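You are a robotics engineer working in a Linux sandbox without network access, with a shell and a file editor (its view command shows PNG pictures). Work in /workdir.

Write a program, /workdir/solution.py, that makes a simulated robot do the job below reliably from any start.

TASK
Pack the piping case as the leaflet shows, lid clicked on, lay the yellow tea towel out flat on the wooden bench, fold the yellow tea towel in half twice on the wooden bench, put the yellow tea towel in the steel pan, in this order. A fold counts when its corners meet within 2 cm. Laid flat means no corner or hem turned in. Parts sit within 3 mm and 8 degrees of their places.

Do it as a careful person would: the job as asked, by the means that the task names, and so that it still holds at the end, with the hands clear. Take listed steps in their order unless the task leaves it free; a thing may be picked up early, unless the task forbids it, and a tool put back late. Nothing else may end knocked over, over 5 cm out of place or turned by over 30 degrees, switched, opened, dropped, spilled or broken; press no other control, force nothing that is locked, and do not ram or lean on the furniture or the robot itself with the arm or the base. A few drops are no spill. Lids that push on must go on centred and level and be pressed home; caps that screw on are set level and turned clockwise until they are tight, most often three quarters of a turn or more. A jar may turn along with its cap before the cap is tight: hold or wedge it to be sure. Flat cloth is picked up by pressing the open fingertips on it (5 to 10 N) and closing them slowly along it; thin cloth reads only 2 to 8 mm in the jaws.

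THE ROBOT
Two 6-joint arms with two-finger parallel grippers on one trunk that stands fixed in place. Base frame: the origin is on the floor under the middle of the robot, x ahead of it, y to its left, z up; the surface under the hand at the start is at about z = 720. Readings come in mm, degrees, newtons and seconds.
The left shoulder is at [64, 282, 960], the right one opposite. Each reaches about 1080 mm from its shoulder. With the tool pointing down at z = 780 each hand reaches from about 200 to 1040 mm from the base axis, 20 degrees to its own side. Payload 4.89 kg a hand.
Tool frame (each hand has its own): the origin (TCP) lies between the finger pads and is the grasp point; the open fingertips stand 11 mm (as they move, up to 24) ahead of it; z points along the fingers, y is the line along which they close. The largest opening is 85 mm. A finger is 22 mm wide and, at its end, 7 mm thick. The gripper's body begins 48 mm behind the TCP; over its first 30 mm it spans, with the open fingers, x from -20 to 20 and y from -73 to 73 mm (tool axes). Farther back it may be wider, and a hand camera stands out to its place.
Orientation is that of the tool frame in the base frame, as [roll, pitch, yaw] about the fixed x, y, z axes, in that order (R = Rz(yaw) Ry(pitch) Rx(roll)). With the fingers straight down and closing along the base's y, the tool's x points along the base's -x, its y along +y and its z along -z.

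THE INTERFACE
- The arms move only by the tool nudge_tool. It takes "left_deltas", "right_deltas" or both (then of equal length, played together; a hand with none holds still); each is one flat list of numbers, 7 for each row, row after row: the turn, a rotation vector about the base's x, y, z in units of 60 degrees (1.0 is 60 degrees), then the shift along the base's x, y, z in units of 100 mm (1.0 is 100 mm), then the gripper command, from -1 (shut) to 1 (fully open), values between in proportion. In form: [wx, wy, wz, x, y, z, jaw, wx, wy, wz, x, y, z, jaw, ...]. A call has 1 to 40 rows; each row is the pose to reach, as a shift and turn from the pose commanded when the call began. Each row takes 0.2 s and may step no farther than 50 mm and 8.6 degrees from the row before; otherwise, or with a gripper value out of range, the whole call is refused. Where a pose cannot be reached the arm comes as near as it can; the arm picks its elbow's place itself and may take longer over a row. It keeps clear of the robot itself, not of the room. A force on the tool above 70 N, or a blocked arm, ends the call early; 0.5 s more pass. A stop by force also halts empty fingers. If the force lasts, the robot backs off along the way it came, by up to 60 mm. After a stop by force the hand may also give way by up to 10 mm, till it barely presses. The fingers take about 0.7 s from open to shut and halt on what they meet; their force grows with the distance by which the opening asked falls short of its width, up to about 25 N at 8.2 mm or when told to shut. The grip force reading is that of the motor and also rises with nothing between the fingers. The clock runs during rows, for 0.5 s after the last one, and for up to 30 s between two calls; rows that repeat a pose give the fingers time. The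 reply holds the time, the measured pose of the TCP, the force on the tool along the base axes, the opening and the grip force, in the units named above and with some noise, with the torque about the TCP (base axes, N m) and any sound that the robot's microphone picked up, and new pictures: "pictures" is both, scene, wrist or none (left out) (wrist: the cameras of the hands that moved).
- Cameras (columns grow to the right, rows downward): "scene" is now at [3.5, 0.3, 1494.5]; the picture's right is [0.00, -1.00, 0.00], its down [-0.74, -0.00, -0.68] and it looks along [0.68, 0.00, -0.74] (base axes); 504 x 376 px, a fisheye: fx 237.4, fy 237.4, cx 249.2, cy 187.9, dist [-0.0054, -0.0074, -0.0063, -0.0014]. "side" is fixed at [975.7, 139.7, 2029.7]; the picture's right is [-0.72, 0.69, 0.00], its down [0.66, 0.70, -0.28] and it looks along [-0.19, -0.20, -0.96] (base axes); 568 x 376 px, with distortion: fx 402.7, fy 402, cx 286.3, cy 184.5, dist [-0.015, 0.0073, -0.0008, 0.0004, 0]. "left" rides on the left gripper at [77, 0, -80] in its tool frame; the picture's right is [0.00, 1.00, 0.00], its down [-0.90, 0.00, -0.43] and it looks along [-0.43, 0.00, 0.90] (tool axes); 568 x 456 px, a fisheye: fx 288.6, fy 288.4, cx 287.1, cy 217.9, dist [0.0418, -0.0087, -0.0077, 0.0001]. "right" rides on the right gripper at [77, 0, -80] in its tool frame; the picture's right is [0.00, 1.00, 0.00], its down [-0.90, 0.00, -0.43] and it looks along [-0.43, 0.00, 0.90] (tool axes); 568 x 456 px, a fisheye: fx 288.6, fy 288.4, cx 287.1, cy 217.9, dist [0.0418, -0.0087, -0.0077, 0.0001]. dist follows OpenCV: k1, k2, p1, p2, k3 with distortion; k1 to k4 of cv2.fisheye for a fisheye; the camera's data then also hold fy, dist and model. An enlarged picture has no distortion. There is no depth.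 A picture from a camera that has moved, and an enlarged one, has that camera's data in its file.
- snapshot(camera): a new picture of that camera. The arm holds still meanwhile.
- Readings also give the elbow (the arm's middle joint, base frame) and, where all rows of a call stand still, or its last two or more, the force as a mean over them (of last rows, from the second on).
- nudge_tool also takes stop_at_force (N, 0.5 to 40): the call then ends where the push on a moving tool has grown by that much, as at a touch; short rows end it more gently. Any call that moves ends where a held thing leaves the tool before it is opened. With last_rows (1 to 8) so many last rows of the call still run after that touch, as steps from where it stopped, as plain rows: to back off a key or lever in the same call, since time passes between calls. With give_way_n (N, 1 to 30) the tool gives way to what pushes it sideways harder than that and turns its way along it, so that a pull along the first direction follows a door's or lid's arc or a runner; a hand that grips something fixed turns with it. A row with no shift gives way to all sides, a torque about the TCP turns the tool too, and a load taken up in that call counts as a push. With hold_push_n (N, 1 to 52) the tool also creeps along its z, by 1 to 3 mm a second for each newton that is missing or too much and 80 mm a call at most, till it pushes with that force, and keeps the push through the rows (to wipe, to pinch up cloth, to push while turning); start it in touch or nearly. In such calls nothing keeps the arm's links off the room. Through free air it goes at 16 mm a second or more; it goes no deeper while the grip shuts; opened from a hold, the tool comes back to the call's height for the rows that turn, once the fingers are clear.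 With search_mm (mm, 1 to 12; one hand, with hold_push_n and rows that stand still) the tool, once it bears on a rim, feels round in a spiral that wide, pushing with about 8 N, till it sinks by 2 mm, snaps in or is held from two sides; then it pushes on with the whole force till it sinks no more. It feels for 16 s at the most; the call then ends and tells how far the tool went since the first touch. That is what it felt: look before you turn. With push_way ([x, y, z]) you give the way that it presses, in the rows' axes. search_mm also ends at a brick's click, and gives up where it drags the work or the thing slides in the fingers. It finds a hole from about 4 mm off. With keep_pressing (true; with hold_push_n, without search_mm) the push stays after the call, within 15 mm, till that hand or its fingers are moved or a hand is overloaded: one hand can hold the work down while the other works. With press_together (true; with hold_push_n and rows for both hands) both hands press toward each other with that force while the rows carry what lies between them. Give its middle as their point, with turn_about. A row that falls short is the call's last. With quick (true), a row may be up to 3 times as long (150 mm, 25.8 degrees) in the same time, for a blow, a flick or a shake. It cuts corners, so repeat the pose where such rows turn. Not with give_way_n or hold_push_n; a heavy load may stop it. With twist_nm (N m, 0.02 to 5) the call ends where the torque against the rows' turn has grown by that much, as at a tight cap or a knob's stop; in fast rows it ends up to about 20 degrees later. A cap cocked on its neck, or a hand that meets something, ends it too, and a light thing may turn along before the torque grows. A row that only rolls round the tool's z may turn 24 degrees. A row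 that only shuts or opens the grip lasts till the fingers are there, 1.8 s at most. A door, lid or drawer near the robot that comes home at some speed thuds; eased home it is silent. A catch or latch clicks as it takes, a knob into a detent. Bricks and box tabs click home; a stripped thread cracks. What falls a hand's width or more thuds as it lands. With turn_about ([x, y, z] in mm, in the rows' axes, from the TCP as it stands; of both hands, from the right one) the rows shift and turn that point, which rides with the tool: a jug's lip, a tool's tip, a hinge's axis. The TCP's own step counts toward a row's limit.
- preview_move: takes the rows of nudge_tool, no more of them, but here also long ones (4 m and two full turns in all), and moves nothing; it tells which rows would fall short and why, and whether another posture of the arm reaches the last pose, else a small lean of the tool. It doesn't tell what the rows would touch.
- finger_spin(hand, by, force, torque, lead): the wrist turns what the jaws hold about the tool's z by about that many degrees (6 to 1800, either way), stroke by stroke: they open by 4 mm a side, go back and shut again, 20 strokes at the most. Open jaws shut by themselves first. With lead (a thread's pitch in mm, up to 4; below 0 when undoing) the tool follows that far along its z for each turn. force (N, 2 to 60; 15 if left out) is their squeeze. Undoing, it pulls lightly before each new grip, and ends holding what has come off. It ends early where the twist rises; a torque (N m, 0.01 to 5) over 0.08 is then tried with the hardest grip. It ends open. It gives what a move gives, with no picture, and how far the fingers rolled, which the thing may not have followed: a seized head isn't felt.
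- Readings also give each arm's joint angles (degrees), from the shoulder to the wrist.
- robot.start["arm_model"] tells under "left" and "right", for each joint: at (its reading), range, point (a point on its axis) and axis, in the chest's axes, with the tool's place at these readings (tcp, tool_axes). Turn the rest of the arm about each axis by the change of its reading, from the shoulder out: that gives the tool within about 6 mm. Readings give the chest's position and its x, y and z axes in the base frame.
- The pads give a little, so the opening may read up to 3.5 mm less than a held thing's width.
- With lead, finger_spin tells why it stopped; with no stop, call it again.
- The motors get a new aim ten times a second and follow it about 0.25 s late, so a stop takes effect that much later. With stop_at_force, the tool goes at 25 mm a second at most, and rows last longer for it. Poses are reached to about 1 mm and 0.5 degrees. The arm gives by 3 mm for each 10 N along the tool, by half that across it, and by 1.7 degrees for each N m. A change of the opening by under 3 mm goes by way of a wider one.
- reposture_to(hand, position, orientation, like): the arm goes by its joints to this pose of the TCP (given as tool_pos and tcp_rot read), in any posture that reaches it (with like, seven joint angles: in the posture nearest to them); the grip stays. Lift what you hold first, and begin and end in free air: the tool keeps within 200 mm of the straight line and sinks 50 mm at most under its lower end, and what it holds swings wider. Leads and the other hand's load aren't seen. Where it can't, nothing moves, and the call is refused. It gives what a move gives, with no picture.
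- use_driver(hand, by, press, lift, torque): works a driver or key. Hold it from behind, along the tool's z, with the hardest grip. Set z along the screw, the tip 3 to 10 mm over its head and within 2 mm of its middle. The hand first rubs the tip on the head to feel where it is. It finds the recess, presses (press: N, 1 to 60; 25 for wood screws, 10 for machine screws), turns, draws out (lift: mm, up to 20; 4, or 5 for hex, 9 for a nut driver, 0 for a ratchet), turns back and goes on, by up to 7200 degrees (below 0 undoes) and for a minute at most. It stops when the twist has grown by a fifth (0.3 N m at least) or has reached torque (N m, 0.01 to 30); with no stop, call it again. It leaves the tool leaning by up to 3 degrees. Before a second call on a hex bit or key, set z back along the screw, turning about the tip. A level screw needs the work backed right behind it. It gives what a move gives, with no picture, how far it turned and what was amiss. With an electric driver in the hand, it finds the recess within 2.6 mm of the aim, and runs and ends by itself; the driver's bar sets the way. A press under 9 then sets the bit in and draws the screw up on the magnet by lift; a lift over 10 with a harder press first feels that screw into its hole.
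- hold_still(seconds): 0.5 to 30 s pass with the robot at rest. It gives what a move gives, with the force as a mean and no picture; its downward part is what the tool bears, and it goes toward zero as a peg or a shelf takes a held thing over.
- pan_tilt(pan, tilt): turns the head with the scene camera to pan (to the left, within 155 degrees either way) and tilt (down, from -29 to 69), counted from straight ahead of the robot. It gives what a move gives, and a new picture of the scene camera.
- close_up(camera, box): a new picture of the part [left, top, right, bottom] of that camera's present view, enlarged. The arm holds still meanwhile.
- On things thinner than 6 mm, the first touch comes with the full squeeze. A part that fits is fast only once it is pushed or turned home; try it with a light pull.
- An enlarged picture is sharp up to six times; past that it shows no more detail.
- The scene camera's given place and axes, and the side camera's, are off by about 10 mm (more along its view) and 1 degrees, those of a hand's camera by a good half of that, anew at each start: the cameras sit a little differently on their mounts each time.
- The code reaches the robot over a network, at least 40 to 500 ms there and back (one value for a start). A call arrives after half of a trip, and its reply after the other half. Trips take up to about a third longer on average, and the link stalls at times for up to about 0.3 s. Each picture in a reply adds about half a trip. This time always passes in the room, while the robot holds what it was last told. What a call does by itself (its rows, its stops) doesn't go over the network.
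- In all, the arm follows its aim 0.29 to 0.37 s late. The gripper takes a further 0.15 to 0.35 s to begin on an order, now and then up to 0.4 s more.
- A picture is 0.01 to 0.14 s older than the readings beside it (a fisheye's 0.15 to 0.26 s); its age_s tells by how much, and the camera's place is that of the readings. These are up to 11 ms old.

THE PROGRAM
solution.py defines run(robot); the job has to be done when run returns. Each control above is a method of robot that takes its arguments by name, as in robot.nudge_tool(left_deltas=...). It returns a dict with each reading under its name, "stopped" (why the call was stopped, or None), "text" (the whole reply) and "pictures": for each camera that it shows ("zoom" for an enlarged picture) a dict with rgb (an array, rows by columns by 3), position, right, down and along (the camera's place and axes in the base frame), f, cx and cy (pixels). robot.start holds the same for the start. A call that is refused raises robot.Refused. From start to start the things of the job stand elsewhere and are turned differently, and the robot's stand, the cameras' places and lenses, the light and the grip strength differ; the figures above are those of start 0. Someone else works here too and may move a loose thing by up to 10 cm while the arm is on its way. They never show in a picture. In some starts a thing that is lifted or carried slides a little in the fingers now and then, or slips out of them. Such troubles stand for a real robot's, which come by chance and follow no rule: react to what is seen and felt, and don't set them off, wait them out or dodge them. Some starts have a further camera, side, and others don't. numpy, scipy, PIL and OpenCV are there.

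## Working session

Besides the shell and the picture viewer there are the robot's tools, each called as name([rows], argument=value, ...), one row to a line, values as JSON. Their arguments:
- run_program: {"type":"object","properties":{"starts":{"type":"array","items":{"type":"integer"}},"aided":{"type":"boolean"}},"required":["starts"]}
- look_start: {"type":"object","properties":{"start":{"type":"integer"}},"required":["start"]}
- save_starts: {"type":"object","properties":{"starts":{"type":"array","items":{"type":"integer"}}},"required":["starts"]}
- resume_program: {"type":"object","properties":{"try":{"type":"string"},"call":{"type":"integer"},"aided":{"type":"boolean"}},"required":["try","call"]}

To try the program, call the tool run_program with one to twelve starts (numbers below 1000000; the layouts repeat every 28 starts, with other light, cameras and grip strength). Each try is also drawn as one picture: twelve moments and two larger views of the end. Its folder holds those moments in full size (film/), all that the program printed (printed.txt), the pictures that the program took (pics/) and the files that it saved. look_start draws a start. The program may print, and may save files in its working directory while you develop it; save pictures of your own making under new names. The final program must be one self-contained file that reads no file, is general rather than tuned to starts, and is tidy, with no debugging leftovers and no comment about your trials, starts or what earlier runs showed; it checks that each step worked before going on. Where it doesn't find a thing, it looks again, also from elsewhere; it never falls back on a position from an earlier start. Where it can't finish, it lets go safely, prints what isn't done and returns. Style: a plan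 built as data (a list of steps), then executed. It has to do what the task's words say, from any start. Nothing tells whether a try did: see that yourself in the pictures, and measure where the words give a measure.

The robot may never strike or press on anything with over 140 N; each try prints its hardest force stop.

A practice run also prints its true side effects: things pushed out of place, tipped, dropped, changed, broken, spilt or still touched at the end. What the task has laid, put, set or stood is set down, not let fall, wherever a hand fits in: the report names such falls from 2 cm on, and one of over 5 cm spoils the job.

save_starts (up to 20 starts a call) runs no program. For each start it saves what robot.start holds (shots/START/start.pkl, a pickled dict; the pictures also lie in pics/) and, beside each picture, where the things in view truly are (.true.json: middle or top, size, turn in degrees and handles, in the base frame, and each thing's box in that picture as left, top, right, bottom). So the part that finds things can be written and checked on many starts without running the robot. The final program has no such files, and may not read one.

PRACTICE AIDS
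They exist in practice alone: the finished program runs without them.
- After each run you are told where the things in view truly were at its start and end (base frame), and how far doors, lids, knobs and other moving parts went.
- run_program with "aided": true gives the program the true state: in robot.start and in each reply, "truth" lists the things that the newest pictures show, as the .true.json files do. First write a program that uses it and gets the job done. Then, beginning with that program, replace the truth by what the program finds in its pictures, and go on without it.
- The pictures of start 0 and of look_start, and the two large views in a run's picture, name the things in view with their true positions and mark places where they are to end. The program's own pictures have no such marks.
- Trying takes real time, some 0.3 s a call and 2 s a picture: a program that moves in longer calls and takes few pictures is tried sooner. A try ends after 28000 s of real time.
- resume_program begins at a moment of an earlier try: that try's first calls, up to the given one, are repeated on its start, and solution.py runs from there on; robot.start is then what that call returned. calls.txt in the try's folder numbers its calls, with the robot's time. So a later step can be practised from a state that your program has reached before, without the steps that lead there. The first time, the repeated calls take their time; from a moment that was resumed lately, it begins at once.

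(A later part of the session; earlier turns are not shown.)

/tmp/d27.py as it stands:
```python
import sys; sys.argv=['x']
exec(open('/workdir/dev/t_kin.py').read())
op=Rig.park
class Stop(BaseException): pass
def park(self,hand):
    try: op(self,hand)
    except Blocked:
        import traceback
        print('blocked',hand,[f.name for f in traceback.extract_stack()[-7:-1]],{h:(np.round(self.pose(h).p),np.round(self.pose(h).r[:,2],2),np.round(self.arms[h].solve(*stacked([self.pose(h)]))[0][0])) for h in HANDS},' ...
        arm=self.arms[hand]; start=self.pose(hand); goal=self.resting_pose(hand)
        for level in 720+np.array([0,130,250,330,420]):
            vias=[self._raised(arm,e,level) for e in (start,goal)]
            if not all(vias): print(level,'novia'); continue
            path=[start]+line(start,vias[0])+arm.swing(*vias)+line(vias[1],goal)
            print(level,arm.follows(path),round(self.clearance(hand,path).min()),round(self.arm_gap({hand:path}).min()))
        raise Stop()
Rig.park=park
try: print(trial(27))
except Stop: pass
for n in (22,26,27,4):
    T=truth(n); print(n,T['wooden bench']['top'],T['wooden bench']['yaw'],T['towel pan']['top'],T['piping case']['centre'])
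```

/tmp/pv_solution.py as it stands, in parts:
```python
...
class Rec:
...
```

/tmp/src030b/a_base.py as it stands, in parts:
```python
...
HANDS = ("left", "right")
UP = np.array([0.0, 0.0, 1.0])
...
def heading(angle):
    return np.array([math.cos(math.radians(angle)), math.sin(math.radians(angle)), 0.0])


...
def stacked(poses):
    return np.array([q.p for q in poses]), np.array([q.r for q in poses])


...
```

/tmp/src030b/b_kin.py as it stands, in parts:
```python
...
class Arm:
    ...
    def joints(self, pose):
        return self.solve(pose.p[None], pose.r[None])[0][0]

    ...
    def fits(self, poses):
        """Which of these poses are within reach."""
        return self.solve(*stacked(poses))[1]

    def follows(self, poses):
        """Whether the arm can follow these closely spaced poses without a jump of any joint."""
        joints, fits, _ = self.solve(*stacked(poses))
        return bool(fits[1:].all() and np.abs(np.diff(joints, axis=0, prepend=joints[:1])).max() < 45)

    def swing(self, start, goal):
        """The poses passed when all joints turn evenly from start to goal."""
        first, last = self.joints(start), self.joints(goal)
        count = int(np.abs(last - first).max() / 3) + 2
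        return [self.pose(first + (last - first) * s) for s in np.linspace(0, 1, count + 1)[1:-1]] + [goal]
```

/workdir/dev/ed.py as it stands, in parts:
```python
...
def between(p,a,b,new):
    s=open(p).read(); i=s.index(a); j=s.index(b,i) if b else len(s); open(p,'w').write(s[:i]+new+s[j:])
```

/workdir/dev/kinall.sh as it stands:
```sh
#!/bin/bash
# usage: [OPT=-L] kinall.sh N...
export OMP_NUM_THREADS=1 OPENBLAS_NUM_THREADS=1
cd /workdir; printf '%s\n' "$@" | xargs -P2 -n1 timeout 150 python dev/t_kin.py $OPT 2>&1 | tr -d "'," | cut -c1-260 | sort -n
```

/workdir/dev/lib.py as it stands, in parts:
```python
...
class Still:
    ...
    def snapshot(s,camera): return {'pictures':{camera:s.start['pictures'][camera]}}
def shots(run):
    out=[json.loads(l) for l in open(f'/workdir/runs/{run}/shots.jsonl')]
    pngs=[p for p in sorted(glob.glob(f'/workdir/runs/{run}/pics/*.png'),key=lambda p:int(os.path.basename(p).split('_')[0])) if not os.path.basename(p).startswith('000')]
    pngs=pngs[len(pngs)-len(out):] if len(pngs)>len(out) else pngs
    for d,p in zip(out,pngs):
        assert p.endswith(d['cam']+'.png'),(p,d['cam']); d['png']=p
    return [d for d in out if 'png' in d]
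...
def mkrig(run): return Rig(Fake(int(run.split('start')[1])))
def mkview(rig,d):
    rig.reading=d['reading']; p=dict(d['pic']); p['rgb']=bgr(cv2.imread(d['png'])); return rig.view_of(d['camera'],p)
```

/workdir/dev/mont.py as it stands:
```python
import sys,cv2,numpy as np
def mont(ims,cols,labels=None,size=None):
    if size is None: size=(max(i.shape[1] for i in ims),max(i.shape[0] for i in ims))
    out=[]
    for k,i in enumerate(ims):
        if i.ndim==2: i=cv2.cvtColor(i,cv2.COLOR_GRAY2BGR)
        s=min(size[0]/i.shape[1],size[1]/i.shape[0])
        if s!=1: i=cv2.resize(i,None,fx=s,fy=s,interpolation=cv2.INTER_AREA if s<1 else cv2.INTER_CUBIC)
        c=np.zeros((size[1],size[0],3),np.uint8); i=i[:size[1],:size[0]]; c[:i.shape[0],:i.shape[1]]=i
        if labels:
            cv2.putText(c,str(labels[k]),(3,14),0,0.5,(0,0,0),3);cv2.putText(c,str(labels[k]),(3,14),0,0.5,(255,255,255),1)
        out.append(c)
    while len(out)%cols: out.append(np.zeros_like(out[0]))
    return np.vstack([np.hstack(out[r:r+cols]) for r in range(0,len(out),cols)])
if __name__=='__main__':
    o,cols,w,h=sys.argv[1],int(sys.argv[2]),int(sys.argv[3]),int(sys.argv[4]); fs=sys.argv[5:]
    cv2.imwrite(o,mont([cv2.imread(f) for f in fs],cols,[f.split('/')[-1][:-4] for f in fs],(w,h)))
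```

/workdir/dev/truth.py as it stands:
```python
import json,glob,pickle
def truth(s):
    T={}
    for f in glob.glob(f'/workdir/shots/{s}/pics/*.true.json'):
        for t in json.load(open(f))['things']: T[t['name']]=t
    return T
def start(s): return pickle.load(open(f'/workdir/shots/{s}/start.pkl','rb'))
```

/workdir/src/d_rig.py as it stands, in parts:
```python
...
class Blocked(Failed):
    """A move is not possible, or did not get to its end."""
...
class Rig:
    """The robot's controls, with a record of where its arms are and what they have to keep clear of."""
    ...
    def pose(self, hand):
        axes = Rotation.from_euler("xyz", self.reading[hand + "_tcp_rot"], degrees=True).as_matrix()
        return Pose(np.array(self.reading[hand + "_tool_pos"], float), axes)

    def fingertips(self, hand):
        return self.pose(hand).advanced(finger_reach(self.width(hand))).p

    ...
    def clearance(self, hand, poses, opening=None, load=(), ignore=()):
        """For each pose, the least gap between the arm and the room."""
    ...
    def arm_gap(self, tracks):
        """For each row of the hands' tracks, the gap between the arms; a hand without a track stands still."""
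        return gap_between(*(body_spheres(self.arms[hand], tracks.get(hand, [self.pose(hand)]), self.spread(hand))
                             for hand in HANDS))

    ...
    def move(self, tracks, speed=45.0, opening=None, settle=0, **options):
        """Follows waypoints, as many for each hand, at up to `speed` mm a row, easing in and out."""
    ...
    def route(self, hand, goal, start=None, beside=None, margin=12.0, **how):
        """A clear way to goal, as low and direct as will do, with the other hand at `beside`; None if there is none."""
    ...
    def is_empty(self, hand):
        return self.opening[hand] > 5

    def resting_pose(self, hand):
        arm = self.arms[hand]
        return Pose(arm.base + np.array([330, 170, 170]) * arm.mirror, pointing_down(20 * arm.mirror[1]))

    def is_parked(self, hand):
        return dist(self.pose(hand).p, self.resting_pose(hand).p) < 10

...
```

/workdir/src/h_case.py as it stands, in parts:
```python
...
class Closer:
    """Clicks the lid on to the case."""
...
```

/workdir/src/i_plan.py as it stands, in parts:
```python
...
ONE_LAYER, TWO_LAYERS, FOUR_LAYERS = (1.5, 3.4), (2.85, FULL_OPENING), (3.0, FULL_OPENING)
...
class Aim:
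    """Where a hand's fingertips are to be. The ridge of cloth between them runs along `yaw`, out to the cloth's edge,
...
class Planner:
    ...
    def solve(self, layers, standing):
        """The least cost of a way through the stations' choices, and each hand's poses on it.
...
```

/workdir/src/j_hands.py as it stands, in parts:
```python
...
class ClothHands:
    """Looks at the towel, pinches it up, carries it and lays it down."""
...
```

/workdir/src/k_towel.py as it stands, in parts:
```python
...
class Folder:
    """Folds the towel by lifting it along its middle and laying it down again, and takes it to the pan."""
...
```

```bash
cd /workdir; timeout 200 python dev/why.py 22 | cut -c1-230; cat src/b_kin.py
```

```text
453 38 SCHEME 69 {'right': ([633, -568, 721], 37)} [142. 112.] -90  130.0 0 {'r': [0, 0, 0, 0, 0, 0, 0, 0, 0, 0, 0, 0, 0, 0, 0]}
SCHEME 541 {'left': ([415, -513, 721], 90)} [102.  40.] 15  45.0 441 {'r': [0, 0, 0, 12, 24, 24, 24, 12, 12, 12, 12, 12], 'l': [30, 36, 36, 36, 48, 48, 48, 24, 12, 0, 0, 0]}
[ 46. 288.] 0 120.0 seq ["left ['0room', '0room']"] main gap0
[ 46. 288.] 0 120.0 seq ["left ['0room', '0room']"] main gap0
[ 46. 360.] 0 120.0 seq ["left ['0room', '0room']"] main gap0
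[102.  40.] 15 45.0 seq ['ok ok ok ok'] main gap0
[102.  40.] 15 120.0 seq ['ok ok ok ok'] main gap0
[86. 40.] 0 120.0 seq ['ok ok ok ok'] main gap0
[142.  40.] 30 120.0 seq ['ok ok ok ok'] main gap0
[ 54. -48.] 0 120.0 seq ['ok ok ok ok'] main gap0
[214.  40.] 0 45.0 seq ['ok ok ok ok'] main gap0
[174.   8.] 0 120.0 seq ['ok ok ok ok'] main gap0
[214.  40.] 0 120.0 seq ['ok ok ok ok'] main gap0
[ 94. -24.] 15 120.0 seq ['gap0 ok ok ok'] main gap0
[142.  -8.] 30 120.0 seq ['ok ok ok ok'] main gap0
[262.  40.] -15 120.0 seq ['ok ok'] main gap0
[158.  40.] 60 120.0 seq ['ok ok ok ok'] main gap0
[ 94. -48.] 15 120.0 seq ['ok ok'] main gap0
[126. -48.] 30 120.0 seq ['ok ok ok ok'] main gap0
[310.  40.] 0 120.0 seq ['ok ok ok ok'] main gap0
[190. -40.] 45 120.0 seq ["left ['0room', '0room']"] main gap0
# ---------------------------------------------------------------- the arms' kinematics

class Arm:
    """Closed-form kinematics of one arm, elbow up and wrist outward as it starts."""

    UPPER, FORE, OFFSET, WRIST, TOOL = 425.0, 392.0, 134.0, 100.0, 242.0
    JOINT_MARGIN = np.array([3.0, 3.0, 12.0, 4.0, 3.0, 3.0])
    WRIST_BEND = (18.0, 158.0)

    def __init__(self, hand, start):
        model = start["arm_model"][hand]
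        self.mirror = np.array([1.0, 1.0 if hand == "left" else -1.0, 1.0])
        self.base = np.array(start["chest position"]) + model["point"][0]
        ranges = np.delete(np.array(model["range"]), 2, axis=0)
        self.low = ranges[:, 0] + self.JOINT_MARGIN
        self.high = ranges[:, 1] - self.JOINT_MARGIN
        self.low[4], self.high[4] = self.WRIST_BEND

    def solve(self, p, r):
        """For n poses: joint angles (n, 6), whether each is within reach, and the joints' places (n, 6, 3)."""
        x, z = r[:, :, 0] * self.mirror, r[:, :, 2] * self.mirror
        wrist = (p - self.base) * self.mirror - self.TOOL * z
        span = np.maximum(np.hypot(wrist[:, 0], wrist[:, 1]), 1.0)
        swing = np.arctan2(wrist[:, 1], wrist[:, 0]) + np.arcsin(np.minimum(self.OFFSET / span, 1.0))
        out = np.stack([np.cos(swing), np.sin(swing), 0 * swing], 1)
        side = np.cross(UP, out)
        link = np.cross(z, side)
        link /= np.maximum(np.linalg.norm(link, axis=1, keepdims=True), 1e-9)
        knuckle = wrist - self.WRIST * link + self.OFFSET * side
        ahead, above = np.sum(knuckle * out, 1), knuckle[:, 2]
        cosine = (ahead ** 2 + above ** 2 - self.UPPER ** 2 - self.FORE ** 2) / (2 * self.UPPER * self.FORE)
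        bend = np.arccos(np.clip(cosine, -1, 1))
        rise = np.arctan2(ahead, above) - np.arctan2(self.FORE * np.sin(bend), self.UPPER + self.FORE * np.cos(bend))
        pitch = np.degrees(rise + bend - np.arctan2(np.sum(link * out, 1), link[:, 2])) + 90
        roll = np.arctan2(np.sum(np.cross(link, x) * z, 1), -np.sum(link * x, 1))
        joints = np.stack([-np.degrees(swing), np.degrees(rise), np.degrees(bend), wrap(pitch - 104) + 104,
                           np.degrees(np.arccos(np.clip(-np.sum(z * side, 1), -1, 1))), np.degrees(roll)], 1)
        fits = np.all((joints >= self.low) & (joints <= self.high), 1) & (span > self.OFFSET + 60)
        elbow = self.UPPER * (np.sin(rise)[:, None] * out + np.cos(rise)[:, None] * UP)
        inward = -self.OFFSET * side
        places = np.stack([inward, elbow + inward, elbow, knuckle, knuckle + inward, wrist], 1)
        return joints, fits, places * self.mirror + self.base

    def joints(self, pose):
        return self.solve(pose.p[None], pose.r[None])[0][0]

    def pose(self, joints):
        swing, rise, bend, pitch, lean, roll = joints
        out = heading(-swing)
        side = np.cross(UP, out)
        upper, fore, link = (turn(side, a) @ UP for a in (rise, rise + bend, rise + bend + 90 - pitch))
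        z = turn(link, lean) @ -side
        x = turn(-z, roll) @ -link
        p = self.UPPER * upper + self.FORE * fore - self.OFFSET * side + self.WRIST * link + self.TOOL * z
        x, z = x * self.mirror, z * self.mirror
        return Pose(p * self.mirror + self.base, np.column_stack([x, np.cross(z, x), z]))

    def fits(self, poses):
        """Which of these poses are within reach."""
        return self.solve(*stacked(poses))[1]

    def follows(self, poses):
        """Whether the arm can follow these closely spaced poses without a jump of any joint."""
        joints, fits, _ = self.solve(*stacked(poses))
        return bool(fits[1:].all() and np.abs(np.diff(joints, axis=0, prepend=joints[:1])).max() < 45)

    def swing(self, start, goal):
        """The poses passed when all joints turn evenly from start to goal."""
        first, last = self.joints(start), self.joints(goal)
        count = int(np.abs(last - first).max() / 3) + 2
        return [self.pose(first + (last - first) * s) for s in np.linspace(0, 1, count + 1)[1:-1]] + [goal]
```

```bash
cd /workdir; cat > /tmp/e3.py <<'E'
exec(open('/workdir/dev/ed.py').read())
between('src/d_rig.py','    def park(','','''    def way_round(self, hand, goal):
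        """A way to goal for an arm that is caught behind the other one: its joints first swing it into the open."""
        arm, start = self.arms[hand], self.pose(hand)
        swings = itertools.product((-25, -10, 0, 15), (-50, -25, -10, 0), (-30, 0, 25, 45), (-60, -30, 0, 30), (-30, 0, 30), (0,))
        vias = [arm.pose(arm.joints(start) + swing) for swing in swings]
        gaps = np.where(arm.fits(vias) & (self.clearance(hand, vias) > 20), self.arm_gap({hand: vias}), 0)
        needed = min(self.clearance(hand, [start])[0] - 1, 12), min(self.arm_gap({})[0] - 2, self.ARM_GAP)
        onward = arm.solve(*stacked(vias))[0][:, 0]
        for k in [k for k in np.argsort(onward) if gaps[k] > 2 * self.ARM_GAP][:200]:
            path = arm.swing(start, vias[k])
            if self.clearance(hand, path).min() > needed[0] and self.arm_gap({hand: path}).min() > needed[1] and arm.follows(path):
                rest = self.route(hand, goal, vias[k])
                if rest:
                    return path + rest
        return None

    def park(self, hand):
        if not self.is_parked(hand):
            path = self.route(hand, self.resting_pose(hand)) or self.way_round(hand, self.resting_pose(hand))
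            if path is None:
                raise Blocked(f"the {hand} hand has no clear way back")
            self.move({hand: path})
''')
E
python /tmp/e3.py; time python /tmp/d27.py
```

```text
27 OK cpu39 move243 gap16 clear15 costs ['0', '66', '232', '152', '238', '7'] []
22 [621.0, -590.0, 720.0] 90.0 [449.0, -922.0, 724.0] [388.0, -255.0, 736.0]
26 [621.0, -490.0, 720.0] 90.0 [475.0, -818.0, 724.0] [383.0, -38.0, 736.0]
27 [621.0, -390.0, 720.0] 90.0 [560.0, -777.0, 724.0] [388.0, -55.0, 736.0]
4 [871.0, -190.0, 720.0] 90.0 [809.0, -516.0, 724.0] [646.0, 86.0, 736.0]
real	0m39.297s
user	0m32.485s
sys	0m0.892s
```

```bash
cd /workdir; cat > /tmp/e4.py <<'E'
exec(open('/workdir/dev/ed.py').read())
between('src/d_rig.py','        onward = arm.solve','    def park(','''        paths = (arm.swing(start, via) for via, gap in zip(vias, gaps) if gap > 2 * self.ARM_GAP)
        clear = (path for path in paths
                 if self.arm_gap({hand: path}).min() > needed[1] and self.clearance(hand, path).min() > needed[0] and arm.follows(path))
        for path in sorted(clear, key=lambda path: -self.arm_gap({hand: path[-1:]})[0])[:10]:
            rest = self.route(hand, goal, path[-1])
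            if rest:
                return path + rest
        return None

''')
E
python /tmp/e4.py; cat > exp/obs.py <<'E'
import os,re
START=int(re.search(r'start(\d+)',os.getcwd()).group(1)) if 'start' in os.getcwd() else 0
CAP=4000
G={}
class TimeUp(BaseException): pass
_log=log
def tlog(robot,what):
    t=robot.truth.get('yellow tea towel')
    if t:
        C=np.array(t['own_corners']); D=cdist(C,C)
        _log('TRUTH',what,'open',t['lies_open'],'top',t['top_z'],'corners',C.astype(int).tolist(),'d01,32,03,12,02,13',np.round([D[0,1],D[3,2],D[0,3],D[1,2],D[0,2],D[1,3]]).astype(int).tolist())
def peek(what):
    rig=G['rig']; robot=rig.robot; robot.tag=what; robot.truth.pop('yellow tea towel',None)
    for h in rig.opening:
        if not rig.is_empty(h): robot.snapshot(camera=h)
    tlog(robot,what); _log('  tips',np.array([rig.fingertips(h) for h in HANDS]).astype(int).tolist()); robot.tag=''
def log(*a):
    if a[0]=='PEEK': return 'rig' in G and a[1]=='laid' and peek(a[1])
    _log(*a)
_run=run
def run(robot):
    import traceback
    robot=Rec(robot); ow=ClothHands.watch; ol=Rig.look; oh=ClothHands.holds_all; om=Folder.pan_has_moved; orl=ClothHands.release
    if START%4==0: Closer.PUSH=6.0
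    def watch(self,place=None):
        G['rig']=self.rig; robot.tag='watch'; c=ow(self,place); tlog(robot,'watch'); robot.tag=''; return c
    def look(self,camera):
        if time.time()-robot.t0>CAP: raise TimeUp()
        return ol(self,camera)
    def holds_all(self,hand,aim):
        robot.tag='gather'; ok=oh(self,hand,aim); tlog(robot,'gather'); _log('  tips',[self.rig.fingertips(hand).astype(int).tolist()]); robot.tag=''
        return ok
    def pan_has_moved(self,hand):
        robot.tag='overpan'; r=om(self,hand); tlog(robot,'overpan'); robot.tag=''; G['pan']=1; return r
    def release(self,hands,scheme=None):
        if G.pop('pan',0): peek('inpan')
        orl(self,hands,scheme)
    ClothHands.watch=watch; Rig.look=look; ClothHands.holds_all=holds_all; Folder.pan_has_moved=pan_has_moved; ClothHands.release=release
    try: _run(robot)
    except TimeUp: log('TIMEUP'); print('TIMEUP')
    except Exception: log(traceback.format_exc()); print('CRASH')
E
dev/kinall.sh 27 26; python dev/build.py rec obs; python dev/lint.py; cp -r src /tmp/src031
```

```text
26 OK cpu28 move250 gap16 clear18 costs [34 127 263 127 164 30] []
27 OK cpu34 move244 gap16 clear15 costs [0 66 232 152 238 7] []
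3139 lines
unused box_around
```

```bash
cd /workdir; cat > /tmp/tb.py <<'E'
exec(open('/workdir/dev/lib.py').read())
import re
def log(*a): print(*a,end=' ')
for run in sorted(os.listdir('runs')):
    if not run.startswith('030') or not os.path.exists(f'runs/{run}/shots.jsonl'): continue
    L=open(f'runs/{run}/log.txt').read().split('\n'); rig=None
    for i,l in enumerate(L):
        if l.startswith('GVARY'): op=int(re.search(r'o(\d+)',l)[1])
        if l.startswith('SCHEME'): sch=l
        m=re.match(r'#(\d+)',l)
        if m: n=int(m[1])
        if l.startswith('  BARE'):
            if rig is None: rig=mkrig(run); S={d['n']:d for d in shots(run)}
            d=S[n]; v=mkview(rig,d); a=re.search(r"\((\[.*?\]), (-?\d+)\)",sch); p=np.array(eval(a[1]),float); yaw=float(a[2]); hand=d['camera']
            C=np.array(d['truth']['yellow tea towel']['own_corners']); inward=np.cross(UP,heading(yaw)); inward*=np.sign(inward@(rig.fingertips(hand)-p))
            rig.look=lambda h:v; H=ClothHands(rig,None)
            print(run,op,H.holds_all(hand,Aim(p,yaw,op,True,inward,FOUR_LAYERS)),'LOST' if C[:,2].min()<745 else '',round(cdist(C,C).max()))
E
python /tmp/tb.py
```

```text
  BARE 0.201 6.3 030_start139 84 False LOST 74
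  BARE 0.47 15.3 030_start140 84 False LOST 75
  BARE 0.969 3.4 030_start140 48 False LOST 67
  BARE 0.294 3.3 030_start147 48 False LOST 74
  BARE 0.0 13.2 030_start153 84 True  18
  BARE 0.0 11.5 030_start153 64 True  21
  BARE 0.0 9.5 030_start153 64 True  20
  BARE 0.0 9.6 030_start154 64 True  21
  BARE 0.0 10.0 030_start154 84 True  24
  BARE 0.0 9.7 030_start165 84 True  13
  BARE 0.0 6.7 030_start165 48 True  36
  BARE 0.0 8.0 030_start165 64 True  25
```

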